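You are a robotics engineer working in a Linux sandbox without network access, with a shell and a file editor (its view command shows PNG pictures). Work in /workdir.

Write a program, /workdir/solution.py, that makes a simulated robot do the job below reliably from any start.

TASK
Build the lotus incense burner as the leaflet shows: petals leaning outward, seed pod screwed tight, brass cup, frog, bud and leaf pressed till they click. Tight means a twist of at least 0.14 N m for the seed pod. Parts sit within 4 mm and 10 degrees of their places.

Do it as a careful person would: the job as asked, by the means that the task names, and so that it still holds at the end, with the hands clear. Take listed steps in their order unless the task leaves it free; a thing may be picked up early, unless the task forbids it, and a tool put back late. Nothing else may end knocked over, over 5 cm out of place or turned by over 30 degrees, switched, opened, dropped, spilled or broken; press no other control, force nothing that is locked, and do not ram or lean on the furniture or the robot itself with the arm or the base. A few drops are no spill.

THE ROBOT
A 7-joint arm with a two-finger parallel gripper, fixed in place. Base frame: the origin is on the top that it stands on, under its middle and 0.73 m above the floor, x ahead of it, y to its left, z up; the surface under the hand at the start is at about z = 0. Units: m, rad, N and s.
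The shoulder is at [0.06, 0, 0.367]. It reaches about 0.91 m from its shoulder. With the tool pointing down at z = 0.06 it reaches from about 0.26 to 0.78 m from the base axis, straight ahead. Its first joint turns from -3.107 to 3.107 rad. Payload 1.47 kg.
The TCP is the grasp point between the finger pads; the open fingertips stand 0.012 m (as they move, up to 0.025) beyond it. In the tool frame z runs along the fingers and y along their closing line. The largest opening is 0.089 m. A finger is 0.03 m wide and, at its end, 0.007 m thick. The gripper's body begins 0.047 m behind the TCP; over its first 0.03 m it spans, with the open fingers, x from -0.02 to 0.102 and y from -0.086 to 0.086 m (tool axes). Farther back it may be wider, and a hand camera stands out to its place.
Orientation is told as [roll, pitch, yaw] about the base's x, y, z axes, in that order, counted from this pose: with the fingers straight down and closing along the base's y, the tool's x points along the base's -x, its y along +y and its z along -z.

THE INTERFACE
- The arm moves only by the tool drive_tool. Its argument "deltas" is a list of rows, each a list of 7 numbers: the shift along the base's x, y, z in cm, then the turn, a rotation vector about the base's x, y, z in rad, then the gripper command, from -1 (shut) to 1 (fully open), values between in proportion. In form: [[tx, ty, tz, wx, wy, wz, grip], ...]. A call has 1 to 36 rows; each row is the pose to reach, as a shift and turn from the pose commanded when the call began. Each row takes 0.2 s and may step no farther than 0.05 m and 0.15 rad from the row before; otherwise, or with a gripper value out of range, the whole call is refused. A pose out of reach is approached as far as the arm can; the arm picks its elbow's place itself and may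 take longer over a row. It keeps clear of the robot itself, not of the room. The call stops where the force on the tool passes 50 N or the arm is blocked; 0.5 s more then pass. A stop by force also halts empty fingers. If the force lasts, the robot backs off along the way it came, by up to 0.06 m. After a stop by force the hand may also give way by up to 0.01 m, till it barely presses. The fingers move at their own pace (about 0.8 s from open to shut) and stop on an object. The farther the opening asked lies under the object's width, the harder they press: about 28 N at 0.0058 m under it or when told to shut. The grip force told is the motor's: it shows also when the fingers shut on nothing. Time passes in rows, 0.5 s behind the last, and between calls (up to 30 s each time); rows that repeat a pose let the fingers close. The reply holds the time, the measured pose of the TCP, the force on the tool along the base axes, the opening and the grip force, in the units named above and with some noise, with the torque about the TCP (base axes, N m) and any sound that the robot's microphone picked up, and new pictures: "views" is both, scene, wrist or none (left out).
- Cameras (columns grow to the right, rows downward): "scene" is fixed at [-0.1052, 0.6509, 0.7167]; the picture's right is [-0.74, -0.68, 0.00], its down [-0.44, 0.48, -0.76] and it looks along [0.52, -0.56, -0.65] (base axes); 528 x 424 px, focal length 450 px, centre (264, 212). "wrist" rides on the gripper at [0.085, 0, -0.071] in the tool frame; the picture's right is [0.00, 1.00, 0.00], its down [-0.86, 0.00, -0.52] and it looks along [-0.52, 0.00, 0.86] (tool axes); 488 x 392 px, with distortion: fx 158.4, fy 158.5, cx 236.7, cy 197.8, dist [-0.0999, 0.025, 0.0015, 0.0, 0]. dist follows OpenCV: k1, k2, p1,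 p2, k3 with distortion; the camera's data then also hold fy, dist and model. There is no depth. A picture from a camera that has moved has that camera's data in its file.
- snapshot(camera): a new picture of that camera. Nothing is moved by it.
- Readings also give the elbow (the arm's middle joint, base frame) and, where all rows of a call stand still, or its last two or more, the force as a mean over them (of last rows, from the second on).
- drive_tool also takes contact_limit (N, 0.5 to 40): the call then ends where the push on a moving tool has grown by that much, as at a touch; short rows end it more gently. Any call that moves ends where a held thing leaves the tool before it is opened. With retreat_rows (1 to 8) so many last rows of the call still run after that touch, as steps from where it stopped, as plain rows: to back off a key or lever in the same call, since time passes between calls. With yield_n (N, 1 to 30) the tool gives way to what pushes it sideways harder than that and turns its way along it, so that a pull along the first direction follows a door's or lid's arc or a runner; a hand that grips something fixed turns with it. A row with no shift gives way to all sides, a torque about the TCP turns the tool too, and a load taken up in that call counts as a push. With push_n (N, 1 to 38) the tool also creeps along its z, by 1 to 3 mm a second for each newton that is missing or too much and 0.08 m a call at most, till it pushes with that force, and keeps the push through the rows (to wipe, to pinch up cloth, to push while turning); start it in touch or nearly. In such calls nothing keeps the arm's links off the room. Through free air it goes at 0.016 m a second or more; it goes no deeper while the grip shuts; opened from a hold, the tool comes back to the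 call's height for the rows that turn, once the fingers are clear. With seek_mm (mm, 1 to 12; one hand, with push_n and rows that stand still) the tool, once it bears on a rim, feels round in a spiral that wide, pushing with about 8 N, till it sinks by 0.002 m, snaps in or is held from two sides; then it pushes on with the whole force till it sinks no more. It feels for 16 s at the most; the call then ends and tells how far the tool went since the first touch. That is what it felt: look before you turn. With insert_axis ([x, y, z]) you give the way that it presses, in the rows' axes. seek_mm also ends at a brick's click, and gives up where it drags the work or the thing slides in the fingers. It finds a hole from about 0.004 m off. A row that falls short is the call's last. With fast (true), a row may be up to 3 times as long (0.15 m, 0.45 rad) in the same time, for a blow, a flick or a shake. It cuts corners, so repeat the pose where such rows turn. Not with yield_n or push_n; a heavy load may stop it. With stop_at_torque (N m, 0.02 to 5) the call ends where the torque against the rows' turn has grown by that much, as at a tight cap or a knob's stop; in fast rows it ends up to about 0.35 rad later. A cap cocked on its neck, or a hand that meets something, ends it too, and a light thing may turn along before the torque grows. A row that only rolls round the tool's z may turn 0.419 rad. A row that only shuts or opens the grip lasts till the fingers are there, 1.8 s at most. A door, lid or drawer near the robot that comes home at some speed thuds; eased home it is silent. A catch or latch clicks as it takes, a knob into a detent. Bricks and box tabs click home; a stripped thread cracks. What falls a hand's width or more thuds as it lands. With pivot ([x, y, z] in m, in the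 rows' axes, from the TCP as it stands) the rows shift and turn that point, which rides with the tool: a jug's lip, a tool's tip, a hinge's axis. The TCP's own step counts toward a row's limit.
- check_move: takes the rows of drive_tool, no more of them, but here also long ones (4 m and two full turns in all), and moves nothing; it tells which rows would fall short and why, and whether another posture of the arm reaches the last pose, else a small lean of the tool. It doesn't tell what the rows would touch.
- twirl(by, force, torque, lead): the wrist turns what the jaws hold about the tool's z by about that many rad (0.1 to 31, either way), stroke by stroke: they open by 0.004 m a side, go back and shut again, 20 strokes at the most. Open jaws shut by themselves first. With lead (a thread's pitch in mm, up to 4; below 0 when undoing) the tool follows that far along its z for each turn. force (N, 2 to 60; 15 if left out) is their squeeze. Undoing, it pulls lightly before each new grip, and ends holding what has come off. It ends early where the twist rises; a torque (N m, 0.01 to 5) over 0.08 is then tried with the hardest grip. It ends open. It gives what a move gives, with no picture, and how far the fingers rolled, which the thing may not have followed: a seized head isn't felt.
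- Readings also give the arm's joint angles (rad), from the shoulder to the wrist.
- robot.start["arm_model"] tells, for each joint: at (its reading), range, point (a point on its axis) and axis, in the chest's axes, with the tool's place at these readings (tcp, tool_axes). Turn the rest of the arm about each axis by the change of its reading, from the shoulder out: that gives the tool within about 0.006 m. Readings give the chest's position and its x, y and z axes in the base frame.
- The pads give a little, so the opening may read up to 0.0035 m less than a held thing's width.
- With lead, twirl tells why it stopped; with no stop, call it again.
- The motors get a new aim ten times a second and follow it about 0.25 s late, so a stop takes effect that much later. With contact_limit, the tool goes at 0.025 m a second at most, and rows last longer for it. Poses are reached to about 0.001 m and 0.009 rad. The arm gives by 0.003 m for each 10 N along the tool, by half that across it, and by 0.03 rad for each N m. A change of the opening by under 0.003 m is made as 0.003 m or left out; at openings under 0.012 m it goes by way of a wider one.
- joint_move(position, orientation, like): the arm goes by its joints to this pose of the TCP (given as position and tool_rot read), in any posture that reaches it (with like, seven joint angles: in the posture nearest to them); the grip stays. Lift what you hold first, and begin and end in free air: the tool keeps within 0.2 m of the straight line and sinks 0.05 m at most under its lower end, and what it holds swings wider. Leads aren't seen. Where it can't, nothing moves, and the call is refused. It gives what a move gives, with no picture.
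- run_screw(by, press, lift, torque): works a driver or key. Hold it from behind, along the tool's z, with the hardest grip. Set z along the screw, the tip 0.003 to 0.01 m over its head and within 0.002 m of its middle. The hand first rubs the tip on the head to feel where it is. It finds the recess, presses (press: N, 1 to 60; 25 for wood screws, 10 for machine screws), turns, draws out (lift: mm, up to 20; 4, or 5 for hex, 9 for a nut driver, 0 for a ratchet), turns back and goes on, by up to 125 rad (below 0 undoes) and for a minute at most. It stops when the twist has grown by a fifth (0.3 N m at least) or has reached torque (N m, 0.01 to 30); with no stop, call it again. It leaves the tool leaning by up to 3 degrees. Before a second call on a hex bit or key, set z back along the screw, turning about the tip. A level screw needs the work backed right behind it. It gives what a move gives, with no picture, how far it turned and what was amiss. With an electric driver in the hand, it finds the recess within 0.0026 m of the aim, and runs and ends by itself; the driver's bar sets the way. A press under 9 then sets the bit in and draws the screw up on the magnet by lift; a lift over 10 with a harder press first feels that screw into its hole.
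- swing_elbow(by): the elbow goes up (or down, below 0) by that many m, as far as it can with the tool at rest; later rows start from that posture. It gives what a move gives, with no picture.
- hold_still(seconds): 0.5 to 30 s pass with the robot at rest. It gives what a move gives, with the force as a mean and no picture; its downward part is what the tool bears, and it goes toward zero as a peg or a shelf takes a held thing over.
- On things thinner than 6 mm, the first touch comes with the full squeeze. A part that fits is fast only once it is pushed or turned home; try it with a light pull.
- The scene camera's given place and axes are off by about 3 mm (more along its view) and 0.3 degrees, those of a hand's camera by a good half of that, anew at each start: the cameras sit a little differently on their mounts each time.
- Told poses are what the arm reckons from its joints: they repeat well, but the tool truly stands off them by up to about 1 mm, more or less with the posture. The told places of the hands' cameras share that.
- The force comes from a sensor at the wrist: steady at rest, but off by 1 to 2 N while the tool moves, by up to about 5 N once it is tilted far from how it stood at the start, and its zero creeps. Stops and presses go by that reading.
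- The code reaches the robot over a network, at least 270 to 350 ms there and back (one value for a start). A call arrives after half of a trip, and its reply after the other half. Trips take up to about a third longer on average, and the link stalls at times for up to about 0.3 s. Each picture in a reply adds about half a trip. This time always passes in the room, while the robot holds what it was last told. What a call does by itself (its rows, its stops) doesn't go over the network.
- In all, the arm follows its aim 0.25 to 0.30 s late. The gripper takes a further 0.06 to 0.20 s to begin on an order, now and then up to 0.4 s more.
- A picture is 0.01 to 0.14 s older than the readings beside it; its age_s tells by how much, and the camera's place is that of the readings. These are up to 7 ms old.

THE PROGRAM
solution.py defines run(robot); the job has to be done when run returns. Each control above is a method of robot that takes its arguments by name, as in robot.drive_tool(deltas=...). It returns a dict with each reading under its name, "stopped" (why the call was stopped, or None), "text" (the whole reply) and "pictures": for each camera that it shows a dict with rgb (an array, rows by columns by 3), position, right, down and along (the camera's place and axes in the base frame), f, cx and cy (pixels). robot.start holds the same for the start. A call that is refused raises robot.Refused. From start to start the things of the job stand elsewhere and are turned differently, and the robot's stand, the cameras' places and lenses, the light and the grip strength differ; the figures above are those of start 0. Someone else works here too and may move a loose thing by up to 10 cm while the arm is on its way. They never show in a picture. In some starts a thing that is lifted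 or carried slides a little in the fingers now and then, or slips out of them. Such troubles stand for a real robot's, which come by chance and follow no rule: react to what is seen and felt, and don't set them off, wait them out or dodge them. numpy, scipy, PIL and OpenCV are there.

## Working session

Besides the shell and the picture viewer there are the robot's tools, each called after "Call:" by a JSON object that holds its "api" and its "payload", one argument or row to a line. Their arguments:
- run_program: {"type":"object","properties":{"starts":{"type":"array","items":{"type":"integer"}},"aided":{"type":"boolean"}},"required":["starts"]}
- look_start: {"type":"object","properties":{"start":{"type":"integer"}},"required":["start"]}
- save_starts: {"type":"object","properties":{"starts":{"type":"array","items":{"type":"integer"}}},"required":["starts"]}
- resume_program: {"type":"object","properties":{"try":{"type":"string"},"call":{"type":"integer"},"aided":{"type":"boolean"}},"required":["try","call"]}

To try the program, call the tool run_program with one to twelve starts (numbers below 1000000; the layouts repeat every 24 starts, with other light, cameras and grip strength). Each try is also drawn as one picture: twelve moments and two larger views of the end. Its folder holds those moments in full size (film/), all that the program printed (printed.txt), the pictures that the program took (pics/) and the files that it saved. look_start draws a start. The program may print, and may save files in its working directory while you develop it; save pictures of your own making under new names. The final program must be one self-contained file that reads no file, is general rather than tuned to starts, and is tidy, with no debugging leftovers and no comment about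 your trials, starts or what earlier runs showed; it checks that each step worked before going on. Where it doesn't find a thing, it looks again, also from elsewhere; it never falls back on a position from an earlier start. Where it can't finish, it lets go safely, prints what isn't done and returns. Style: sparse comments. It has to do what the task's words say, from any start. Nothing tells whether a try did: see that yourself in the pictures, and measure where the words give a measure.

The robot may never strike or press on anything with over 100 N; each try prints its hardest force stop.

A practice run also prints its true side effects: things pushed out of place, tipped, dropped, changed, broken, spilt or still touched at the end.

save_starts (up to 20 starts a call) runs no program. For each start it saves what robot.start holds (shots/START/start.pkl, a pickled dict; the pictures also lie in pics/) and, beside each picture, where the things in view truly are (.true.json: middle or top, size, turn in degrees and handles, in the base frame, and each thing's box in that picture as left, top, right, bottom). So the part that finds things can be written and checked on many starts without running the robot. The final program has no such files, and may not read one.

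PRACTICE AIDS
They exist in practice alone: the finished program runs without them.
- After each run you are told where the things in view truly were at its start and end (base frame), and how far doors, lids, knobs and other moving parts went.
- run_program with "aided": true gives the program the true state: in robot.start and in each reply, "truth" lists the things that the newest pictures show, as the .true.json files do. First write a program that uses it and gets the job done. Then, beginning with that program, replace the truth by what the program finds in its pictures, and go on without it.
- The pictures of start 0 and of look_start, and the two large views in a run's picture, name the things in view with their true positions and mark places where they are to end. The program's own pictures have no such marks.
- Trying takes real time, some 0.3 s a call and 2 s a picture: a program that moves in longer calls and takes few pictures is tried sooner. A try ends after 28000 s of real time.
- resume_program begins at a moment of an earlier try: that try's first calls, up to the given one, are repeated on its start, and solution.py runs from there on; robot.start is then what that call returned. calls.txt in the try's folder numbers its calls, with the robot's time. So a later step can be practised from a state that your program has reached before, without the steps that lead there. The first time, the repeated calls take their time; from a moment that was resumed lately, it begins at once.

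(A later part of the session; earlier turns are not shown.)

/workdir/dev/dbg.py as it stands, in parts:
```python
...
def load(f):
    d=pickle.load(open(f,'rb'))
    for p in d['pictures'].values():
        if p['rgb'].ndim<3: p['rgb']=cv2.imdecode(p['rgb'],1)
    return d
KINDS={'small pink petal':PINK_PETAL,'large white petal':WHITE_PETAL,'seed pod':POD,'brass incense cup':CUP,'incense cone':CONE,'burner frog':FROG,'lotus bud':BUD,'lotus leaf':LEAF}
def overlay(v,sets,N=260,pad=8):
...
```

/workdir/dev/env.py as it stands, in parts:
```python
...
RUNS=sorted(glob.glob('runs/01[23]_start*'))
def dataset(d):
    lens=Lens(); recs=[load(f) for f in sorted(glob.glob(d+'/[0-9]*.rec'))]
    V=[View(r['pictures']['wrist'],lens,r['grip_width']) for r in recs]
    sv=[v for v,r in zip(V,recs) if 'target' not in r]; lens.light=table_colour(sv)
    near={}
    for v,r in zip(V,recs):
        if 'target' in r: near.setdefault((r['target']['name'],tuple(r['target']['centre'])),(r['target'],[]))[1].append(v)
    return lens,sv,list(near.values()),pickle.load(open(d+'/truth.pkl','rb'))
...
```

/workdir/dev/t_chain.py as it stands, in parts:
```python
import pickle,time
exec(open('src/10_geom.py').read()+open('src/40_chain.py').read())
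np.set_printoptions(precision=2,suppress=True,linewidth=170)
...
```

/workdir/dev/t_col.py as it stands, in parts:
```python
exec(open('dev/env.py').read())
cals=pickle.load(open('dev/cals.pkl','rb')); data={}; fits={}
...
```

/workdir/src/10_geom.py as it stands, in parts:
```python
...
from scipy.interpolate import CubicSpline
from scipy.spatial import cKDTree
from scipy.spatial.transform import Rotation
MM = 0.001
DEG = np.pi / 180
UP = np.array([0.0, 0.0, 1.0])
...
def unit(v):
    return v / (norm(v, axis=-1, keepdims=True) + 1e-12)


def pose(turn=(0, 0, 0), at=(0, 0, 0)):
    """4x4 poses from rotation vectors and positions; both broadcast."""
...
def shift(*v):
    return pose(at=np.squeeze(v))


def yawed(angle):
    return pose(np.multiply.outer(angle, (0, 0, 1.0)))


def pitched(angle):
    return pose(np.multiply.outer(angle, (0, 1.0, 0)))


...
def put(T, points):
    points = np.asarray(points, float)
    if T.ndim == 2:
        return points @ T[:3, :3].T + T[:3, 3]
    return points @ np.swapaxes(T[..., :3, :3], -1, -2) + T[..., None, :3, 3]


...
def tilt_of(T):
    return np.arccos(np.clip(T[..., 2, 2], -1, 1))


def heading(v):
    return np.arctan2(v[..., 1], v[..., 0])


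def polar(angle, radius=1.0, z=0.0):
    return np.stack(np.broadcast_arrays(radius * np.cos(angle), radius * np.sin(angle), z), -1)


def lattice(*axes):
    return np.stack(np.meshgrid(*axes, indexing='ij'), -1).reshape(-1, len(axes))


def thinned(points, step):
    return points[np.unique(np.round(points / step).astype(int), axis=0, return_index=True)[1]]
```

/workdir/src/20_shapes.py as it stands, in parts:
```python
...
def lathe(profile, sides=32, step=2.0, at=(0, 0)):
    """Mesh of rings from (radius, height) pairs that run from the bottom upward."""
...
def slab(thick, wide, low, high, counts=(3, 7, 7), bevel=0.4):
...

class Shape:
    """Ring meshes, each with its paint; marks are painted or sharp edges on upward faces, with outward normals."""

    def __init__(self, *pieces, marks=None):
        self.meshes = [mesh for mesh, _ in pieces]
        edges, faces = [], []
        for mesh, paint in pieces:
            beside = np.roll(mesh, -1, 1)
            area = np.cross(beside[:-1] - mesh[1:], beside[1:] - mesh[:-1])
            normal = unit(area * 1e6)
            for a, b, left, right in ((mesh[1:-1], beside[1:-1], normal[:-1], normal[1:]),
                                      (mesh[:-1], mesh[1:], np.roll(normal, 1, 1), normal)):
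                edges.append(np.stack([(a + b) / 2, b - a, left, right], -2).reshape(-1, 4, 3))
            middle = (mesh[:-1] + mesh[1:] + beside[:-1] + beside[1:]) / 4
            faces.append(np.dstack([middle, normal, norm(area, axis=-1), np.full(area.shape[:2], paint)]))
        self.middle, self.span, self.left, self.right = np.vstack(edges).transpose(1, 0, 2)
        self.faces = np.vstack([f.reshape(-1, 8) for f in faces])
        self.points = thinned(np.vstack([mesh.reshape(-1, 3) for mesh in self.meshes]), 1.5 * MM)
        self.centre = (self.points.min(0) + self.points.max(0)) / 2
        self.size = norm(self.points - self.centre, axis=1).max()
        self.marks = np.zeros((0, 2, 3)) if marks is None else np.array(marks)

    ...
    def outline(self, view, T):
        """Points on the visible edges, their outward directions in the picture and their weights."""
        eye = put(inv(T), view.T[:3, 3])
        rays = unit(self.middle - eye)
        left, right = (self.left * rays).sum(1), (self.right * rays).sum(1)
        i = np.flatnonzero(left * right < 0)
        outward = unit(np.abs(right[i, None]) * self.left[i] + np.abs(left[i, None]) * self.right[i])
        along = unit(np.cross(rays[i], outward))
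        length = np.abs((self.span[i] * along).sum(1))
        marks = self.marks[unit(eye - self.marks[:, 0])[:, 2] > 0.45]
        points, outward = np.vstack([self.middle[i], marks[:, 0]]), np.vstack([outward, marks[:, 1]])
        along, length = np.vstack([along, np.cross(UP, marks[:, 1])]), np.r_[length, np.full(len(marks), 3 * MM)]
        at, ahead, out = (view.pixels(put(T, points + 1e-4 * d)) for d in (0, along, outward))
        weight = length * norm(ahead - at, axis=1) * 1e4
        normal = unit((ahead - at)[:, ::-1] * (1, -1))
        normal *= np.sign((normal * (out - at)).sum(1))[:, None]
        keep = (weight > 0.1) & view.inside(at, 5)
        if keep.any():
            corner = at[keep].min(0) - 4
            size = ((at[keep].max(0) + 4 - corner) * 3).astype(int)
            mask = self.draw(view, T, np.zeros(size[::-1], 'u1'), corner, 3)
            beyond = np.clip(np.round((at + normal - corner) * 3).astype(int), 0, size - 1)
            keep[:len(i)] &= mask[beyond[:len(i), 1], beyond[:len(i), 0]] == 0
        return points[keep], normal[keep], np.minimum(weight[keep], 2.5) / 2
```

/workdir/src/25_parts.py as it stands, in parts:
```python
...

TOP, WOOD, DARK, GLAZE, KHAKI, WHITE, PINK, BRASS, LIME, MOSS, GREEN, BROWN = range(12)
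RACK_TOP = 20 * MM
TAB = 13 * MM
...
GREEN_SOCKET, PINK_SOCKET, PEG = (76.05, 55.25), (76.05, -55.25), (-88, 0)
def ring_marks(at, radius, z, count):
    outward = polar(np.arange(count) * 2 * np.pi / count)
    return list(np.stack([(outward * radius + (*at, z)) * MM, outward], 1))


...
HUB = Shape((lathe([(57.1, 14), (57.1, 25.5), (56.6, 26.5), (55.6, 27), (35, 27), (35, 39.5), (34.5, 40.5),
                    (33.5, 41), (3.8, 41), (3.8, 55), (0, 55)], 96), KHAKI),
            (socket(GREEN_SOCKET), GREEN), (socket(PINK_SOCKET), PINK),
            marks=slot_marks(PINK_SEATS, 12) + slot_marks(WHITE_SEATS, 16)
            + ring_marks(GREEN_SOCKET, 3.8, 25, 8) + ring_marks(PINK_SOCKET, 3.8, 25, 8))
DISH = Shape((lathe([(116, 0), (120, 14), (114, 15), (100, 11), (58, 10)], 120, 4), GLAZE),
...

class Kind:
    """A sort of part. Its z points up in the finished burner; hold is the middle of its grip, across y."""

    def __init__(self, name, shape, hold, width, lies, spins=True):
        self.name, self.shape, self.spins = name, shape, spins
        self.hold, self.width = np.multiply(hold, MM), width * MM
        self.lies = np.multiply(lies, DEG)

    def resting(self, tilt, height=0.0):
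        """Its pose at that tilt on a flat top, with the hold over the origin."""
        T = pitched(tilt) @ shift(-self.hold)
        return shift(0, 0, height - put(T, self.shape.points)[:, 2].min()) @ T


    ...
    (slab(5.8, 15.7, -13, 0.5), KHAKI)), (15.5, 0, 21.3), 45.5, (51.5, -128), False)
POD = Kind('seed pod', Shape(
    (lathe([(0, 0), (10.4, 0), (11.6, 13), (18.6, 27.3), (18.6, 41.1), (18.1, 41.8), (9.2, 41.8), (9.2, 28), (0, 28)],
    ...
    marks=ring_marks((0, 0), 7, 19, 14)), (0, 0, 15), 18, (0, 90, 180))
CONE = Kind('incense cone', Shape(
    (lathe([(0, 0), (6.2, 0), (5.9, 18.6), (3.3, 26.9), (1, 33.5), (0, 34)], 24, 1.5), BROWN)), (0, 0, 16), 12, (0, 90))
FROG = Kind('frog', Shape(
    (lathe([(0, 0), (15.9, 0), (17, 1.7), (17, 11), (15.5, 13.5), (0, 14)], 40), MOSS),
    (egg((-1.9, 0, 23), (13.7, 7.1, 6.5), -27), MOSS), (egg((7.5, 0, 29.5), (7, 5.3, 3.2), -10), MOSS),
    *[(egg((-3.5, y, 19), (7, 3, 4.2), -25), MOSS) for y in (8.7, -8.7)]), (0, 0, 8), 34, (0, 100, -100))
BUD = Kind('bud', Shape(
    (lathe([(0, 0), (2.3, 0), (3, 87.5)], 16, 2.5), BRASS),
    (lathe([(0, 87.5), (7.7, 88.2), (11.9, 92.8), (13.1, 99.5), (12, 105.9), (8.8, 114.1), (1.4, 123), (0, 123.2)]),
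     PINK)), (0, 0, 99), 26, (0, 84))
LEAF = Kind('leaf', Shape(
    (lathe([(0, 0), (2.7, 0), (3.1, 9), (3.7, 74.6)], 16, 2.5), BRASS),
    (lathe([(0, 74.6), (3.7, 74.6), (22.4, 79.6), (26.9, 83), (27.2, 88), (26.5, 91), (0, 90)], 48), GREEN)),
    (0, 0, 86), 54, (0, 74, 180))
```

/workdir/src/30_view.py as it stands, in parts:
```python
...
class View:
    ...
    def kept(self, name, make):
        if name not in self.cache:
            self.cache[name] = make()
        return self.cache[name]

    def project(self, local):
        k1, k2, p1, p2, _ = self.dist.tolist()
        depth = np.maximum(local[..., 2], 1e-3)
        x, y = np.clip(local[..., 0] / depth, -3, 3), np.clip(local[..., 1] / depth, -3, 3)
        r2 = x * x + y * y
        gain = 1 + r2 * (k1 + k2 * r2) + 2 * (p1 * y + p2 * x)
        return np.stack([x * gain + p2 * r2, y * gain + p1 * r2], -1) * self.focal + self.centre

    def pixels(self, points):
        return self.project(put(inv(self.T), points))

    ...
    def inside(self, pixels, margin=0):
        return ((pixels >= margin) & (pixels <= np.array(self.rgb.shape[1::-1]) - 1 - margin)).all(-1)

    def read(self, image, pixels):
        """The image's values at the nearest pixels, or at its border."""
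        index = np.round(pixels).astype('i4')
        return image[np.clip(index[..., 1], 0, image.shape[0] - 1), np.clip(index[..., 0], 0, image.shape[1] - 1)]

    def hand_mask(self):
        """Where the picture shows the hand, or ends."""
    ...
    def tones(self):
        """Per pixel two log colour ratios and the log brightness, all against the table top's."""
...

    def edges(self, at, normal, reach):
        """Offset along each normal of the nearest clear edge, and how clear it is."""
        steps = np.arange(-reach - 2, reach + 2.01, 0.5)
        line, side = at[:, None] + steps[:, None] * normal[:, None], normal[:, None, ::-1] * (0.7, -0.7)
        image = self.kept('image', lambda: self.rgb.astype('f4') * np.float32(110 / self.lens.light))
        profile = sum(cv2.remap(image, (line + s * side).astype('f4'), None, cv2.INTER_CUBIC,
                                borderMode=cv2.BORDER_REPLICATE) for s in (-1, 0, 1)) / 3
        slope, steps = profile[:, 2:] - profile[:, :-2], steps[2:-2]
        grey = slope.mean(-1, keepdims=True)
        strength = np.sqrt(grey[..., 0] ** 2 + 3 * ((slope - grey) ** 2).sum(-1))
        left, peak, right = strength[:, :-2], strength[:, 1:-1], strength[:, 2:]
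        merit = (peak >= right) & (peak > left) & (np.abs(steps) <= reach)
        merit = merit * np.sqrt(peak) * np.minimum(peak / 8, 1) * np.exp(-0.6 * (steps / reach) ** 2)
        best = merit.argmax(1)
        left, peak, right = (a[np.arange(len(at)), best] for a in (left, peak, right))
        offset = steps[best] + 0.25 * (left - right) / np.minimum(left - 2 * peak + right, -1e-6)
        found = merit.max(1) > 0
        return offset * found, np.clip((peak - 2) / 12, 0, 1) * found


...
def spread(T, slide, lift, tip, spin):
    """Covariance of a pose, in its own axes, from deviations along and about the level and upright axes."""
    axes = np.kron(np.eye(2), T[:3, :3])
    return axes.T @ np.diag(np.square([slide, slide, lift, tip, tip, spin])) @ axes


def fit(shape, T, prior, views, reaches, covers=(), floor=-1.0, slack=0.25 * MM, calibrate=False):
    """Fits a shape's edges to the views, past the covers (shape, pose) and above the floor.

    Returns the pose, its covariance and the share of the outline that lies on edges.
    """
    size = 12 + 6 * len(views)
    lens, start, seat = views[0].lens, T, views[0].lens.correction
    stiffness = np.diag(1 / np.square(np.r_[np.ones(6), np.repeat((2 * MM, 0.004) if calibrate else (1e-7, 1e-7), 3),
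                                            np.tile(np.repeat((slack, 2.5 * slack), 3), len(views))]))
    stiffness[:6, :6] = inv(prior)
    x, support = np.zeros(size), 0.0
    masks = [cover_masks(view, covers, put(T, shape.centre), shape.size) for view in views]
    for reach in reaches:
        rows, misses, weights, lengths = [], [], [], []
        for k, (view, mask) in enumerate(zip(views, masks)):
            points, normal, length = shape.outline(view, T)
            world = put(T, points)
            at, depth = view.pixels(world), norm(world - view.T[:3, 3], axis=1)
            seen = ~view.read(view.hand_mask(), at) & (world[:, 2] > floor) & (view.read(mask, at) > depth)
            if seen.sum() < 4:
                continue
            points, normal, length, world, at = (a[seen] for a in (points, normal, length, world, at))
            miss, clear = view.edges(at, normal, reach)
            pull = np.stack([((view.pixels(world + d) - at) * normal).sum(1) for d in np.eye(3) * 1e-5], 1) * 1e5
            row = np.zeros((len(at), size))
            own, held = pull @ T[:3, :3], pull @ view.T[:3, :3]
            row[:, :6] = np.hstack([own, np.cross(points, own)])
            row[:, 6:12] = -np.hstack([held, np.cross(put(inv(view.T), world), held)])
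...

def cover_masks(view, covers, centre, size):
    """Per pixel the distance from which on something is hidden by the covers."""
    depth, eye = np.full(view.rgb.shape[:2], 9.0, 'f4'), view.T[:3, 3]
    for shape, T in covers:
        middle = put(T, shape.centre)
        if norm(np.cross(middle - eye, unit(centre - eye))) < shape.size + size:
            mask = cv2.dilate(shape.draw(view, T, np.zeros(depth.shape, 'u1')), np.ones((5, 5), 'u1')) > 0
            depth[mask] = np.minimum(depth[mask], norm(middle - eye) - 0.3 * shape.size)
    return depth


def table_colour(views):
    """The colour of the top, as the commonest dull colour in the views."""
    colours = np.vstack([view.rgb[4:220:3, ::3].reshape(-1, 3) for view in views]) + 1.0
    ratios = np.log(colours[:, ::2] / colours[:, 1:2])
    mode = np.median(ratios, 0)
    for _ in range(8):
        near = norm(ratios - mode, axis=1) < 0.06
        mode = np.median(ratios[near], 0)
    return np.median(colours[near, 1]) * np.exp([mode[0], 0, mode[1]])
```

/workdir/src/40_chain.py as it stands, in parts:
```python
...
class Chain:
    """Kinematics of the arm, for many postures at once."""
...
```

View /workdir/view/a.png

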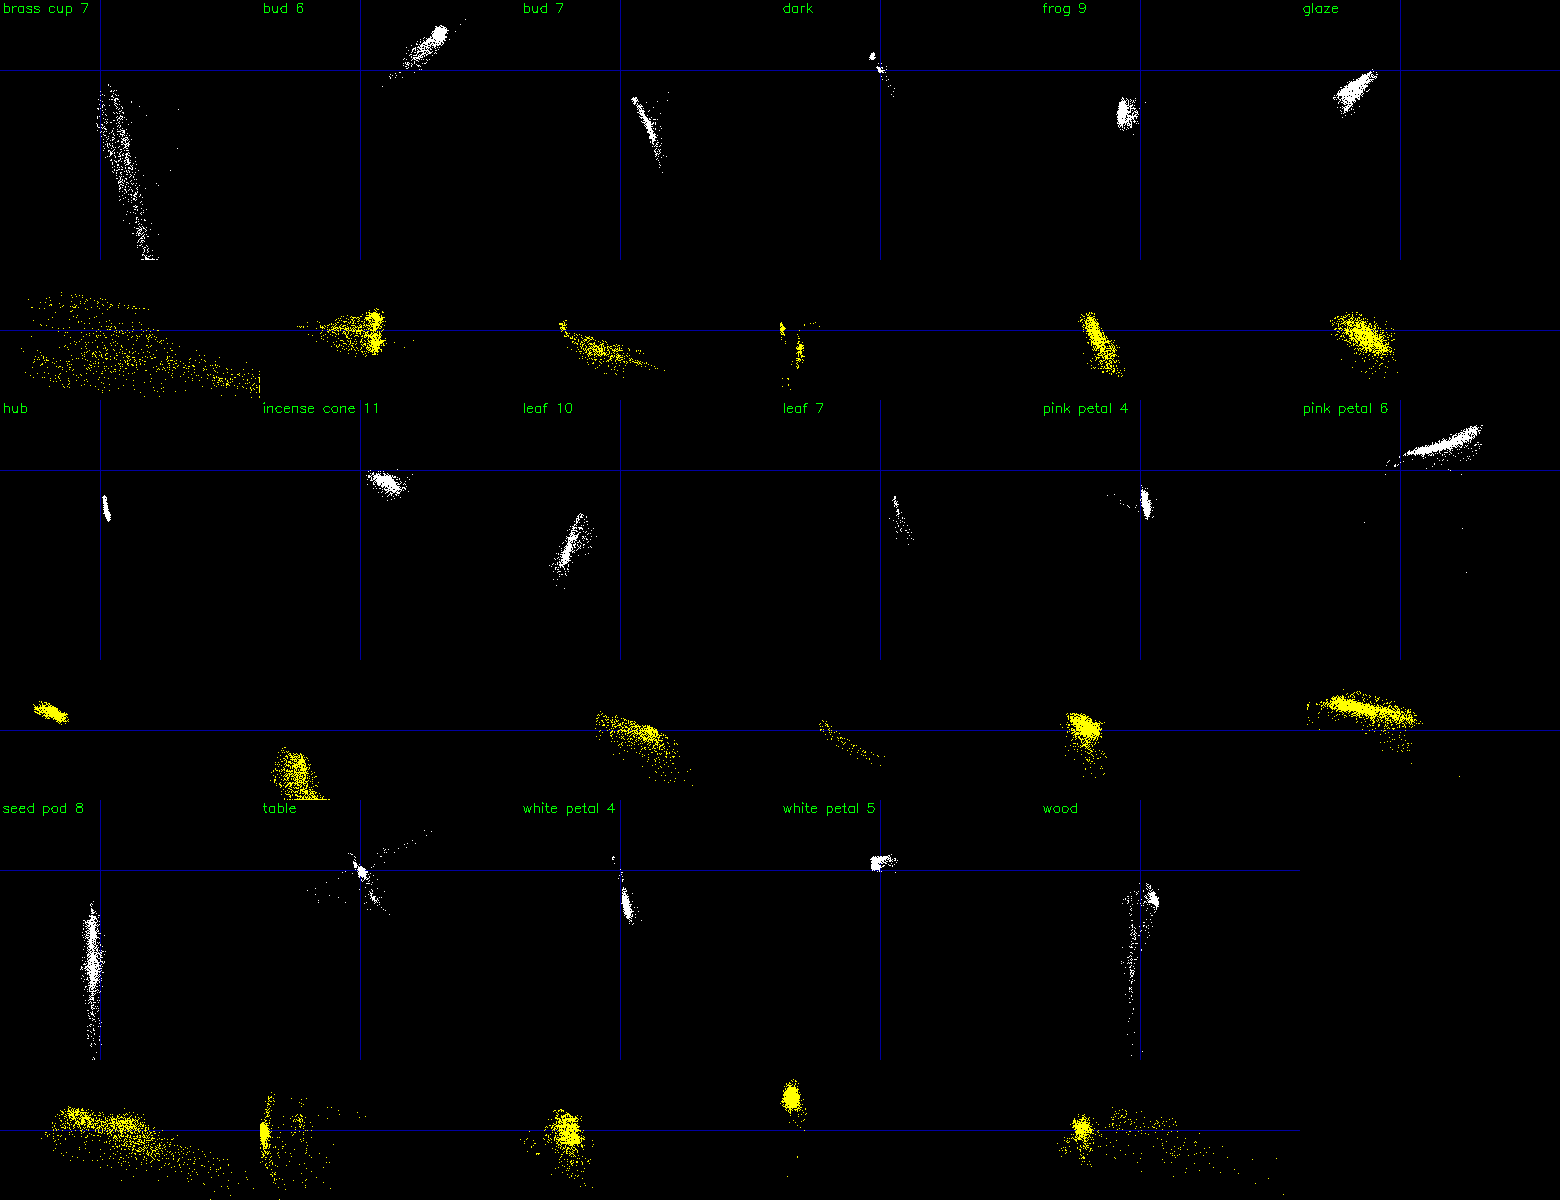

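```bash
cd /workdir && python - <<'E'
s=open('src/20_shapes.py').read()
s=s.replace("def __init__(self, *pieces, marks=None):\n        self.meshes","def __init__(self, *pieces, marks=None, lowest=-1.0):\n        self.lowest, self.paints = lowest, [paint for _, paint in pieces]\n        self.meshes")
s=s.replace("        self.faces = np.vstack([f.reshape(-1, 8) for f in faces])\n","""        self.spots = np.vstack([spots(f.reshape(-1, 8), 70 if i == 0 else 30) for i, f in enumerate(faces)])
""")
s=s.replace("i = np.flatnonzero(left * right < 0)","i = np.flatnonzero((left * right < 0) & (self.middle[:, 2] > self.lowest))")
s=s.replace("class Shape:",'''def spots(faces, count):
    """An even choice of faces (middle, normal, area, paint), each standing for the area around it."""
    keys = np.hstack([faces[:, :3] / np.sqrt(faces[:, 6].sum()), 0.12 * faces[:, 3:6]])
    far, owner, chosen = np.full(len(faces), np.inf), np.zeros(len(faces), int), []
    for k in range(count):
        chosen.append(far.argmax())
        new = norm(keys - keys[chosen[-1]], axis=1)
        owner[new < far], far = k, np.minimum(far, new)
    area = np.bincount(owner, faces[:, 6], count)
    mean = np.stack([np.bincount(owner, faces[:, 6] * column, count) for column in faces[:, :6].T], 1)
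    return np.c_[mean / (area[:, None] + 1e-12), area / 2, faces[chosen, 7]]


class Shape:''')
s=s.replace("        self.size = ","        self.hull = self.points[ConvexHull(self.points).vertices]\n        self.size = ")
open('src/20_shapes.py','w').write(s)
s=open('src/10_geom.py').read()
s=s.replace("import cKDTree","import ConvexHull, cKDTree"); open('src/10_geom.py','w').write(s)
s=open('src/25_parts.py').read()
s=s.replace("TOP, WOOD, DARK, GLAZE, KHAKI, WHITE, PINK, BRASS, LIME, MOSS, GREEN, BROWN = range(12)\n","""TOP, WOOD, GLAZE, KHAKI, WHITE, PINK, BRASS, LIME, MOSS, GREEN, BROWN = range(11)
# Hue and its tolerance in degrees, range of saturation, range of brightness; all against the table top.
PAINTS = {TOP: (0, 90, 0, 0.05, -0.5, 0.25), WOOD: (-63, 5, 0.17, 0.33, -0.5, 0.5),
          GLAZE: (-157, 9, 0.2, 0.6, -0.7, 0.5), KHAKI: (-80, 3, 0.17, 0.45, -0.7, 0.6),
          WHITE: (90, 90, 0, 0.12, 0.36, 2), PINK: (27, 8, 0.14, 0.9, -0.7, 2),
          BRASS: (-72, 8, 0.42, 2, -1.7, 1), LIME: (-95, 4, 0.35, 2, -0.9, 0.8),
          MOSS: (-113, 6, 0.22, 0.5, -0.9, 0.5), GREEN: (-122, 6, 0.45, 1.2, -0.9, 0.6),
          BROWN: (-23, 10, 0.11, 0.36, -2, -0.4)}
""")
s=s.replace("ring_marks(PINK_SOCKET, 3.8, 25, 8))","ring_marks(PINK_SOCKET, 3.8, 25, 8), lowest=16.5 * MM)")
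s=s.replace("\n\nclass Kind:","RACK = Shape((slab(210, 220, 0, 20, (30, 30, 4)), WOOD))\nLEAFLET = Shape((put(pitched(28.5 * DEG), slab(3, 420, 0, 301, (1, 50, 40))), WHITE))\n\n\nclass Kind:")
s=s.replace("put(T, self.shape.points)[:, 2]","put(T, self.shape.hull)[:, 2]")
# the main paint's piece comes first
s=s.replace("""    (lathe([(0, 0), (2.3, 0), (3, 87.5)], 16, 2.5), BRASS),
    (lathe([(0, 87.5), (7.7, 88.2), (11.9, 92.8), (13.1, 99.5), (12, 105.9), (8.8, 114.1), (1.4, 123), (0, 123.2)]),
     PINK)),""","""    (lathe([(0, 87.5), (7.7, 88.2), (11.9, 92.8), (13.1, 99.5), (12, 105.9), (8.8, 114.1), (1.4, 123), (0, 123.2)]),
     PINK), (lathe([(0, 0), (2.3, 0), (3, 87.5)], 16, 2.5), BRASS)),""")
s=s.replace("""    (lathe([(0, 0), (2.7, 0), (3.1, 9), (3.7, 74.6)], 16, 2.5), BRASS),
    (lathe([(0, 74.6), (3.7, 74.6), (22.4, 79.6), (26.9, 83), (27.2, 88), (26.5, 91), (0, 90)], 48), GREEN)),
""","""    (lathe([(0, 74.6), (3.7, 74.6), (22.4, 79.6), (26.9, 83), (27.2, 88), (26.5, 91), (0, 90)], 48), GREEN),
    (lathe([(0, 0), (2.7, 0), (3.1, 9), (3.7, 74.6)], 16, 2.5), BRASS)),
""")
s=s.replace("        self.lies = np.multiply(lies, DEG)\n","        self.lies = np.multiply(lies, DEG)\n        self.heart = shape.meshes[0].reshape(-1, 3).mean(0)\n")
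open('src/25_parts.py','w').write(s)
s=open('src/30_view.py').read()
s=s.replace("    def edges(self, at",'''    def paint(self, paint, blur=0.0):
        """How much each pixel looks like that paint, from 0 to 1."""
        def make():
            if blur:
                return cv2.GaussianBlur(self.paint(paint), (0, 0), blur)
            red, blue, level = np.moveaxis(self.tones(), -1, 0)
            hue, slack, low, high, dim, bright = PAINTS[paint]
            strength = np.hypot(red, blue)
            off = np.abs((np.arctan2(blue, red) - hue * DEG + np.pi) % (2 * np.pi) - np.pi)
            misfit = np.square(np.maximum(off - slack * DEG, 0) * strength / (0.015 + 0.06 * strength)) * (slack < 90)
            misfit += np.square((strength - np.clip(strength, low, high)) / (0.02 + 0.18 * low))
            misfit += np.square((level - np.clip(level, dim, bright)) / 0.09)
            return np.exp(-0.5 * misfit).astype('f4')
        return self.kept((paint, blur), make)

    def edges(self, at''')
s=s.replace("covers=(), floor=-1.0, slack","covers=(), ground=None, slack").replace("and above the floor","and above the ground")
s=s.replace("            seen = ~view.read(view.hand_mask(), at) & (world[:, 2] > floor) & (view.read(mask, at) > depth)\n","""            seen = ~view.read(view.hand_mask(), at) & (view.read(mask, at) > depth)
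            if ground:
                seen &= ~sunk(world, ground)
""")
s=s.replace("def cover_masks(","""def sunk(points, ground):
    height = ground(points)
    return (height > 0) & (points[..., 2] < height + 1 * MM)


def cover_masks(""")
s=s.replace("def table_colour(",'''def likeness(shape, poses, views, blur, ground=None):
    """For each pose the seen area that has the shape's paints less that which has not, and the seen area."""
    points, normals, area, paints = shape.spots[:, :3], shape.spots[:, 3:6], shape.spots[:, 6], shape.spots[:, 7]
    area = area * np.where(paints == paints[0], 1, 2) / area.sum()
    if ground:
        area = area * ~sunk(put(poses, points), ground)
    score, total = np.zeros(len(poses)), np.full(len(poses), 1e-6)
    for view in views:
        T = (inv(view.T) @ poses).astype('f4')
        local = put(T, points)
        facing = -(normals @ np.swapaxes(T[:, :3, :3], 1, 2) * unit(local)).sum(-1)
        at = view.project(local)
        weight = area * np.maximum(facing, 0) * ~view.read(view.hand_mask(), at) / len(views)
        for paint in set(shape.paints):
            i = paints == paint
            score += (weight[:, i] * (1.5 * view.read(view.paint(paint, blur), at[:, i]) - 0.5)).sum(1)
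        total += weight.sum(1)
    return score, total


def climb(merit, poses, pivot, steps, random, keep=24):
    """Improves the best of the poses by random steps (shift, turn) about their pivot; the best come first."""
    values = merit(poses, 0)
    for stage, (slide, turn) in enumerate(steps):
        order = np.argsort(-values)[:max(keep, 3 * keep >> stage)]
        poses, count = poses[order], len(order)
        moves = pose(random.normal(size=(count, 14, 3)) * turn, random.normal(size=(count, 14, 3)) * slide)
        moves[:, 0] = np.eye(4)
        centres = pose(at=put(poses, [pivot]))
        tries = centres @ moves @ inv(centres) @ poses[:, None]
        values = merit(tries.reshape(-1, 4, 4), stage / len(steps)).reshape(count, -1)
        poses, values = tries[np.arange(count), values.argmax(1)], values.max(1)
    return poses[np.argsort(-values)]


def nearest_views(views, point, count):
    """The nearest views that show the point, from different sides."""
    views = [v for v in views if not v.read(v.hand_mask(), v.pixels(point)) and v.inside(v.pixels(point), 12)]
    chosen = []
    for view in sorted(views, key=lambda v: norm(v.T[:3, 3] - point)):
        if all(unit(view.T[:3, 3] - point) @ unit(v.T[:3, 3] - point) < 0.985 for v in chosen):
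            chosen.append(view)
    return chosen[:count]


def votes(views, paint, points, size):
    """How well the views agree on a patch of that paint and about that size at each of the points."""
    score, total = np.zeros(len(points)), np.zeros(len(points))
    for view in views:
        at, far = view.pixels(points), norm(points - view.T[:3, 3], axis=1)
        blur = round(max(0.25 * size * view.focal[0] / (view.T[2, 3] + 0.05), 0.6), 1)
        patch = view.paint(paint, blur) - view.paint(paint, 4 * blur)
        weight = ~view.read(view.hand_mask(), at) * np.minimum(0.4 / far, 1.2) ** 3
        score += weight * view.read(patch, at)
        total += weight
    return score / (total + 0.6)


def table_colour(''')
open('src/30_view.py','w').write(s)
E
cat > src/60_world.py <<'E'
# ---------------------------------------------------------------- what stands where

class Part:
    def __init__(self, kind, T, merit, sure=False):
        self.kind, self.T, self.merit = kind, T, merit
        self.doubt = spread(T, 2 * MM, 2 * MM, 0.1, 0.1)
        self.seat, self.views, self.troubles = None, [], 0

    @property
    def heart(self):
        return put(self.T, self.kind.heart)


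class World:
    def __init__(self, chain, lens):
        self.chain, self.lens = chain, lens
        self.random = np.random.default_rng(1)
        self.views, self.racks, self.parts = [], [], []
        self.dish = self.leaflet = self.wall = None

    def peaks(self, views, paint, size, heights, centre, span, step, count):
        """Places where a patch of that paint may be, the likeliest first."""
        side = np.arange(-span, span + step / 2, step)
        points = lattice(side, side, heights) + centre * (1, 1, 0)
        score = votes(views, paint, points, size).reshape(len(side), len(side), -1)
        best = score.max(-1)
        top = (best == ndimage.maximum_filter(best, max(int(0.6 * size / step), 3))) & (best > 0.04)
        places = points.reshape(score.shape + (3,))[(*np.nonzero(top), score.argmax(-1)[top])]
        return places[np.argsort(-best[top])][:count]

    def ground(self, points):
        height = np.zeros(points.shape[:-1])
        for T in self.racks:
            local = np.abs(put(inv(T), points))
            height[(local[..., 0] < 0.105) & (local[..., 1] < 0.11)] = RACK_TOP
        if self.dish is not None:
            local = put(inv(self.dish), points)[..., :2] / MM
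            for at, radius, z in (((0, 0), 118, 10), ((0, 0), 57, 27), ((0, 0), 35, 41),
                                  (GREEN_SOCKET, 10, 25), (PINK_SOCKET, 10, 25)):
                height[norm(local - at, axis=-1) < radius] = z * MM
        return height

    def find_dish(self, views, centre, span):
        best = None
        covers = self.covers(seated=False)
        for place in self.peaks(views, GLAZE, 0.2, [0.012], centre, span, 0.015, 4):
            near = nearest_views(views, place, 3)
            if not near:
                continue
            level = np.array([1, 1, 0])
            rim = polar(np.arange(0, 6.28, 0.2), 0.104, 0.012)

            def merit(poses, _):
                return sum(v.read(v.paint(GLAZE, 1.5), v.pixels(put(poses, rim))).mean(1)
                           - v.read(v.paint(GLAZE, 1.5), v.pixels(put(poses, rim * (1.3, 1.3, 0)))).mean(1)
                           for v in near)

            T = shift(place * level + self.random.normal(0, 0.04, (400, 3)) * level)
            T = climb(merit, T, (0, 0, 0), [(s * MM * level, 0) for s in (12, 8, 5, 3, 2, 1)], self.random, 4)[0]
            turned = T @ yawed(np.arange(0, 360, 1.0) * DEG)
            score = sum(v.read(v.paint(paint, 1.5), v.pixels(put(turned, [(*np.multiply(at, MM), 0.023)])))[:, 0]
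                        for v in near for paint, at in ((GREEN, GREEN_SOCKET), (PINK, PINK_SOCKET)))
            T = turned[ndimage.gaussian_filter1d(score, 3, mode='wrap').argmax()]
            T, _, support = fit(HUB, T, spread(T, 4 * MM, 0.3 * MM, 0.002, 0.04), near, (4, 3, 2, 2),
                                covers + self.seated_at(T), slack=2 * MM)
            if support > 0.35 and score.max() > 0.4 and (best is None or support > best[0]):
                best = support, T
        return best and best[1]

    def calibrate(self, views):
        """Finds the camera's true seat on the hand, together with the dish."""
        centre = self.dish[:3, 3]
        views = [v for v in nearest_views(views, centre, 12) if unit(v.T[:3, 3] - centre)[2] > 0.6]
        for slack, reaches in ((2 * MM, (5, 4, 3, 2)), (0.25 * MM, (4, 3, 2, 2, 1.5, 1.5))):
            self.dish = fit(HUB, self.dish, spread(self.dish, 4 * MM, 0.3 * MM, 0.002, 0.03), views, reaches,
                            slack=slack, calibrate=slack < MM)[0]

    def find_racks(self):
        self.racks, level = [], np.array([1, 1, 0])
        for place in self.peaks(self.views, WOOD, 0.2, [RACK_TOP], self.dish[:3, 3], 0.42, 0.015, 4):
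            near = nearest_views(self.views, place, 4)
            if self.ground(place[None])[0] or not near:
                continue
            T = shift(place * level + self.random.normal(0, 0.02, (300, 3)) * level) @ yawed(np.arange(300) * 0.1)
            T = climb(lambda poses, _: likeness(RACK, poses, near, 2.0)[0], T, (0, 0, 0),
                      [(s * MM * level, s * 0.01 * UP) for s in (10, 7, 5, 3)], self.random, 4)[0]
            fits = [fit(RACK, guess, spread(T, 0.01, 0.3 * MM, 0.002, 0.1), near, (8, 6, 4, 3, 2))
                    for guess in (T, T @ yawed(np.pi / 2))]
            T, _, support = max(fits, key=lambda f: f[2])
            if support > 0.35 and np.divide(*likeness(RACK, T[None], near, 0))[0] > 0.3:
                self.racks.append(T)

    def find_line(self, inner, outer, poses, turn):
        """The pose at which the inner points are most clearly brighter than the outer ones."""
        def merit(poses, stage):
            score = 0
            for view in self.views:
                level = view.kept('level', lambda: np.log(cv2.blur(view.rgb.mean(-1), (3, 3)) + 10))
                a, b = view.pixels(put(poses, inner)), view.pixels(put(poses, outer))
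                step = np.clip(view.read(level, a) - view.read(level, b), -0.3, 0.45)
                plain = view.read(view.paint(TOP), b) + 0.3
                score += (step * plain * ~view.read(view.hand_mask(), a) * ~view.read(view.hand_mask(), b)).mean(1)
            return score
        steps = [(s * MM * np.array([1, 1, 0]), s * turn * UP) for s in (12, 10, 8, 6, 4, 3, 2, 1)]
        return climb(merit, poses, (0, 0, 0), steps, self.random, 10)[0]

    def find_leaflet(self):
        """The leaflet's board, which faces the dish, and the wall behind it."""
        count, across, up = 4000, np.linspace(-0.2, 0.2, 15), np.linspace(0.01, 0.13, 5)
        away = heading(self.dish[:3, 3] - self.chain.foot) + self.random.uniform(-1.3, 1.3, count)
        places = self.random.uniform((0.13, -0.12, 0), (0.36, 0.12, 0), (count, 3))
        poses = shift(self.dish[:3, 3]) @ yawed(away) @ pose(at=places)
        sides = lattice([0], (-1, 1), up)
        board = pitched(28.5 * DEG)
        inner = put(board, np.vstack([lattice([0], across, [0.007]), sides * (1, 0.203, 1)]))
        outer = np.vstack([lattice([-0.012], across, [0]), put(board, sides * (1, 0.222, 1))])
        T = self.find_line(inner, outer, poses, 0.005)
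        self.leaflet = fit(LEAFLET, T, spread(T, 0.01, 0.5 * MM, 0.003, 0.04), nearest_views(self.views, T[:3, 3], 6),
                           (6, 4, 3, 2))[0]
        along = np.r_[-0.5:-0.24:0.03, 0.26:0.5:0.03]
        poses = self.leaflet @ shift(self.random.uniform((0.15, 0, 0), (0.26, 0, 0), (300, 3)))
        poses = poses @ yawed(self.random.uniform(-0.08, 0.08, 300))
        self.wall = self.find_line(lattice([0], along, [0.012]), lattice([-0.01], along, [0]), poses, 0.002)

    def seated_at(self, dish):
        return [(p.kind.shape, dish @ p.seat) for p in self.parts if p.seat is not None]

    def covers(self, but=None, seated=True):
        return [(p.kind.shape, p.T) for p in self.parts if p is not but and (seated or p.seat is None)]

    def search(self, kind, place, views, wide=4 * MM, guess=None, but=None):
        """The part of that kind about that place that fits the views best."""
        shape, count = kind.shape, 900
        tilt = self.random.choice(np.r_[kind.lies, kind.lies[0], 0], count)
        odd = self.random.random(count) < 0.4
        tilt[odd] = self.random.uniform(-2.3, 2.3, odd.sum())
        roll = pose(np.outer(odd * self.random.normal(0, 0.4, count), (1, 0, 0)))
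        poses = yawed(self.random.uniform(0, 2 * np.pi, count)) @ roll @ pitched(tilt) @ shift(-kind.heart)
        poses = shift(place + self.random.normal(0, wide, (count, 3))) @ poses
        hull = thinned(shape.hull, 6 * MM)
        scale = shape.size * views[0].focal[0] / norm(place - views[0].T[:3, 3])

        def merit(poses, stage):
            lowest = put(poses, hull)[..., 2].min(1)
            blur = round(0.06 * scale + 0.5) if stage < 0.4 else 0.7
            return likeness(shape, poses, views, blur, self.ground)[0] + 8 * np.minimum(lowest + 1.5 * MM, 0)

        steps = [(s * (0.3 * MM + 0.015 * shape.size), s * 0.04) for s in (5, 5, 4, 3, 3, 2, 2, 1.5, 1)]
        found, tried = [], []
        for T in [*([] if guess is None else [guess]), *climb(merit, poses, kind.heart, steps, self.random)]:
            if len(tried) < 5 and all(norm(put(T, hull) - put(other, hull), axis=1).mean() > 0.12 * shape.size
                                      and not (kind.spins and T[:3, 2] @ other[:3, 2] > 0.98 and kind is not FROG)
                                      for other in tried):
                tried.append(T)
                found.append(self.refine(kind, T, spread(T, 3 * MM, 3 * MM, 0.15, 0.15), views, (3, 3, 2, 1.5), but))
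        return max(found, key=lambda part: part.merit)

    def refine(self, kind, T, doubt, views, reaches, but=None):
        T, doubt, support = fit(kind.shape, T, doubt, views, reaches, self.covers(but), self.ground)
        score, total = likeness(kind.shape, T[None], views, 0, self.ground)
        lowest = put(T, kind.shape.hull)[:, 2].min()
        merit = (support + np.clip(score[0] / total[0], -0.5, 1)) / 2 + 40 * min(lowest + 2 * MM, 0)
        part = Part(kind, T, merit)
        part.doubt, part.support, part.colour = doubt, support, score[0] / total[0]
        return part

    def in_reach(self, place):
        local = put(inv(self.leaflet), place)
        return (norm(place[:2] - self.chain.foot[:2]) < 0.82 and put(inv(self.wall), place)[0] < 0
                and not (local[0] > 0.02 + 0.55 * local[2] and abs(local[1]) < 0.2)
                and not (abs(place[0]) < 0.11 and abs(place[1]) < 0.19))

    def candidates(self, kind, views, count, centre=None, span=0.62):
        """Parts of that kind that the views show and that aren't known yet, the likeliest first."""
        size = 2 * norm(np.ptp(kind.shape.meshes[0].reshape(-1, 3), axis=0)) / 3
        heights = [0.008, 0.02, 0.034, 0.048] + [0.075, 0.09, 0.105] * (kind in (BUD, LEAF))
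        centre = self.dish[:3, 3] if centre is None else centre
        known = [p.heart for p in self.parts] + list(put(self.dish, np.array([(*PINK_SOCKET, 22), (*GREEN_SOCKET, 22)]) * MM))
        found = []
        for place in self.peaks(views, kind.shape.paints[0], size, heights, centre, span, max(size / 6, 4 * MM), 30):
            near = nearest_views(views, place, 3)
            if len(found) >= count or not near or not self.in_reach(place):
                continue
            if min(norm(place - other) for other in known) > 0.016:
                part = self.search(kind, place, near)
                if min(norm(part.heart - other) for other in known) > 0.012:
                    found.append(part)
                    if part.merit > 0.45:
                        known.append(part.heart)
        return sorted(found, key=lambda part: -part.merit)


E
cat > dev/t_find.py <<'E'
exec(open('dev/env.py').read())
runs=[r for r in RUNS if not sys.argv[1:] or r[-2:] in sys.argv[1:]]
for d in runs:
    lens,sv,near,truth=dataset(d); C=Chain(load(d+'/start.rec')); W=World(C,lens); W.views=sv; t0=time.time()
    t,vs=[n for n in near if 'dish' in n[0]['name']][0]
    W.dish=W.find_dish(sv,C.foot,.6); W.calibrate(sv+vs); W.find_racks(); t1=time.time(); W.find_leaflet(); t2=time.time()
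    lf=[t for t in truth if t['name']=='leaflet']
    print(d[-7:],'dish',(W.dish[:3,3]-t['centre'])[:2]*1000,round((heading(W.dish[:3,0])/DEG-t['yaw']-90+180)%360-180,1),'racks',len(W.racks),'leaflet',put(inv(W.leaflet),lf[0]['centre'])[:2]*1000 if lf else '',
      'wall',(inv(W.leaflet)@W.wall)[0,3].round(3),(heading(W.wall[:3,0])/DEG).round(1),round(t1-t0,1),round(t2-t1,1))
    for name,K in [(n,KINDS[n]) for n in('seed pod','lotus bud','lotus leaf','burner frog','small pink petal','large white petal','brass incense cup','incense cone')]:
        t0=time.time(); n=5 if 'petal' in name else 1
        ps=W.candidates(K,sv,n+3); out=[]
        for p in ps:
            ts=[t for t in truth if t['name']==name]; c=put(p.T,K.shape.centre); t=min(ts,key=lambda t:norm(c-t['centre'])); e=norm(c-t['centre'])*1000
            out.append(f"{p.merit:.2f}"+('x' if e>15 else f"({e:.0f},{tilt_of(p.T)/DEG-t['tilt']:.0f})" if e>2.5 or abs(tilt_of(p.T)/DEG-t['tilt'])>6 else ''))
        W.parts+=ps[:n]
        print('  ',K.name[:5],' '.join(out),end=f' [{time.time()-t0:.0f}s]')
    print(); pickle.dump((W.dish,W.racks,W.leaflet,W.wall,lens.correction,[(p.kind.name,p.T) for p in W.parts]),open(d+'/world.pkl','wb'))
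E
export OMP_NUM_THREADS=1 OPENBLAS_NUM_THREADS=1; python dev/t_find.py 24 26 30 33 37 41 44 > /tmp/a.txt 2>&1 & python dev/t_find.py 25 28 31 35 38 43 47 2>&1 | tail -30; wait; tail -30 /tmp/a.txt
```

```text
start25 dish [-0.61  1.03] 0.2 racks 1 leaflet [93.34 -0.55] wall 0.207 -45.2 1.7 0.3
   seed  0.88 0.27x 0.25x 0.18x [1s]   bud 0.69 0.30x 0.30x 0.14x [1s]   leaf 0.83 0.11x 0.07x 0.01x [1s]   frog 0.84(4,19) 0.22x 0.12x 0.08x [2s]   pink  0.89 0.87 0.86 0.78 0.26x 0.23x 0.19x 0.11x [3s]   white 0.94 0.94 0.92 0.89 0.87 0.54x 0.53x 0.50x [3s]   brass 0.64(2,82) 0.59x 0.48x 0.13x [1s]   incen 0.92 0.32x 0.32x 0.31x [1s]
start28 dish [-1.29 -0.58] -0.3 racks 1 leaflet  wall 0.193 0.7 1.5 0.3
   seed  0.65x 0.31x 0.28x 0.24x [1s]   bud 0.66 0.33x 0.32x 0.30x [1s]   leaf 0.71(3,-0) 0.20x 0.11x 0.09x [2s]   frog 0.76(8,46) 0.13x 0.13x 0.13x [2s]   pink  0.85(3,-1) 0.83(3,1) 0.80(3,-0) 0.75 0.45 0.15x 0.12x 0.10x [3s]   white 0.90 0.88 0.82(3,-0) 0.70(9,75) 0.52x 0.51x 0.47x 0.46x [3s]   brass 0.69x 0.61x 0.61(1,101) 0.61x [2s]   incen 0.79 0.41x 0.41x 0.39x [1s]
start31 dish [-0.97 -0.5 ] 0.4 racks 0 leaflet  wall 0.205 0.0 1.6 0.3
   seed  0.86 0.23x 0.16x 0.15x [1s]   bud 0.64 0.29x 0.25x 0.24x [1s]   leaf 0.82(9,3) 0.56x 0.06x 0.04x [1s]   frog 0.71(4,19) 0.25x 0.05x 0.03x [2s]   pink  0.89 0.89 0.84(3,4) 0.84 0.82 0.25x 0.21x 0.04x [2s]   white 0.92 0.91 0.90 0.83 0.82 0.51x 0.50x 0.49x [2s]   brass 0.67(2,70) 0.60x 0.58x 0.49x [1s]   incen 0.75 0.39x 0.34x 0.34x [1s]
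start35 dish [-0.66 -0.05] 0.2 racks 0 leaflet  wall 0.205 0.2 1.4 0.3
   seed  0.87 0.26x 0.26x 0.17x [1s]   bud 0.73 0.35x 0.32x 0.14x [1s]   leaf 0.83 0.18x 0.11x 0.05x [1s]   frog 0.84(3,16) 0.21x 0.14x 0.09x [2s]   pink  0.83 0.82 0.74 0.59x 0.30x 0.24x 0.07x 0.06x [3s]   white 0.94 0.92 0.91 0.90 0.84 0.57x 0.52x 0.50x [3s]   brass 0.66(3,78) 0.64x 0.60x 0.59x [2s]   incen 0.94 0.44x 0.43x 0.42x [1s]
start38 dish [-0.24 -1.18] -0.2 racks 2 leaflet  wall 0.209 -0.0 1.6 0.4
   seed  0.65(12,111) 0.25x 0.23x 0.18x [1s]   bud 0.71 0.40x 0.27x 0.23x [2s]   leaf 0.81 0.11x 0.02x -0.03x [1s]Traceback (most recent call last):
  File "/workdir/dev/t_find.py", line 14, in <module>
    ts=[t for t in truth if t['name']==name]; c=put(p.T,K.shape.centre); t=min(ts,key=lambda t:norm(c-t['centre'])); e=norm(c-t['centre'])*1000
                                                                           ~~~^^^^^^^^^^^^^^^^^^^^^^^^^^^^^^^^^^^^^
ValueError: min() iterable argument is empty
start24 dish [-0.22 -0.74] -0.2 racks 0 leaflet [93.22  0.95] wall 0.196 0.0 1.8 0.4
   seed  0.86(3,6) 0.22x 0.18x 0.16x [1s]   bud 0.73 0.33x 0.26x 0.19x [1s]   leaf 0.83 0.50x 0.10x 0.03x [1s]   frog 0.85(3,13) 0.20x 0.15x 0.07x [3s]   pink  0.85 0.82 0.81 0.79 0.62 0.38x 0.29x 0.12x [3s]   white 0.92 0.91 0.91 0.85 0.84 0.58x 0.51x 0.49x [3s]   brass 0.62x 0.59x 0.57(1,94) 0.50x [2s]   incen 0.89 0.39x 0.32x 0.32x [1s]
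start26 dish [0.38 0.21] 0.2 racks 1 leaflet  wall 0.204 -44.8 1.6 0.4
   seed  0.91 0.27x 0.22x 0.17x [1s]   bud 0.74 0.31x 0.25x 0.24x [1s]   leaf 0.83 0.15x 0.10x 0.09x [1s]   frog 0.82(2,11) 0.25x 0.10x 0.08x [2s]   pink  0.89 0.88 0.85 0.77 0.73 0.33x 0.20x 0.20x [2s]   white 0.97 0.91 0.90 0.87 0.86 0.55x 0.54x 0.51x [2s]   brass 0.73x 0.73(0,68) 0.57x 0.55x [1s]   incen 0.91 0.43x 0.42x 0.30x [1s]
start30 dish [-1.33  0.2 ] 0.2 racks 0 leaflet [110.7    1.74] wall 0.195 -45.1 1.5 0.3
   seed  0.77(6,21) 0.24x 0.23x 0.20x [1s]   bud 0.71 0.28x 0.25x 0.11x [1s]   leaf 0.73 0.23x 0.19x 0.03x [1s]   frog 0.84(5,25) 0.23x 0.19x 0.16x [2s]   pink  0.86 0.81 0.81 0.77 0.58 0.32x 0.31x 0.19x [2s]   white 0.92 0.91 0.85 0.85 0.85 0.51x 0.48x 0.47x [2s]   brass 0.70(2,97) 0.69x 0.61x 0.35x [1s]   incen 0.82 0.49x 0.40x 0.32x [1s]
start33 dish [-1.02  0.26] -0.5 racks 1 leaflet [94.   -0.01] wall 0.208 -0.2 1.4 0.3
   seed  0.87 0.36x 0.35x 0.23x [1s]   bud 0.48x 0.33x 0.26x 0.09x [1s]   leaf 0.80(5,8) 0.21x 0.08x 0.02x [1s]   frog 0.78(2,15) 0.28x 0.15x 0.13x [2s]   pink  0.90 0.88 0.85 0.83 0.64 0.31x 0.21x 0.07x [2s]   white 0.97 0.94 0.89 0.89 0.85 0.53x 0.51x 0.48x [3s]   brass 0.71x 0.65(3,95) 0.62x 0.48x [1s]   incen 0.81 0.35x 0.35x 0.33x [1s]
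start37 dish [-0.37  0.41] -0.4 racks 0 leaflet  wall 0.207 0.3 1.5 0.3
   seed  0.84(5,10) 0.29x 0.24x 0.23x [1s]   bud 0.56 0.18x 0.14x 0.10x [1s]   leaf 0.88 0.28x 0.06x -0.03x [1s]   frog 0.75(2,12) 0.23x 0.15x 0.13x [2s]   pink  0.81(2,48) 0.72 0.65(3,46) 0.46 0.27x 0.26x 0.18x 0.18x [3s]   white 0.91 0.85 0.83 0.83 0.83 0.57x 0.43x 0.43x [2s]   brass 0.60(2,100) 0.57x 0.55x 0.37x [1s]   incen 0.61 0.40x 0.40x 0.36x [1s]
start41 dish [-0.32 -0.22] -0.1 racks 1 leaflet  wall 0.205 0.0 1.5 0.4
   seed  0.86 0.23x 0.19x 0.14x [1s]   bud 0.78 0.24x 0.21x 0.18x [1s]   leaf 0.72 0.26x 0.10x 0.03x [1s]   frog 0.83(5,24) 0.31x 0.13x 0.10x [2s]   pink  0.89 0.87 0.70 0.56x 0.37x 0.31x 0.22x 0.07x [3s]   white 0.93 0.92 0.90 0.86 0.85 0.63x 0.53x 0.43x [3s]   brass 0.67(1,103) 0.64x 0.29x 0.23x [2s]   incen 0.88 0.43x 0.43x 0.34x [2s]
start44 dish [0.41 0.67] -0.1 racks 1 leaflet  wall 0.202 -44.5 1.9 0.4
   seed  0.70(9,45) 0.33x 0.30x 0.26x [1s]   bud 0.76 0.53x 0.49x 0.32x [2s]   leaf 0.80 0.14x 0.08x 0.05x [2s]Traceback (most recent call last):
  File "/workdir/dev/t_find.py", line 14, in <module>
    ts=[t for t in truth if t['name']==name]; c=put(p.T,K.shape.centre); t=min(ts,key=lambda t:norm(c-t['centre'])); e=norm(c-t['centre'])*1000
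                                                                           ~~~^^^^^^^^^^^^^^^^^^^^^^^^^^^^^^^^^^^^^
ValueError: min() iterable argument is empty
```

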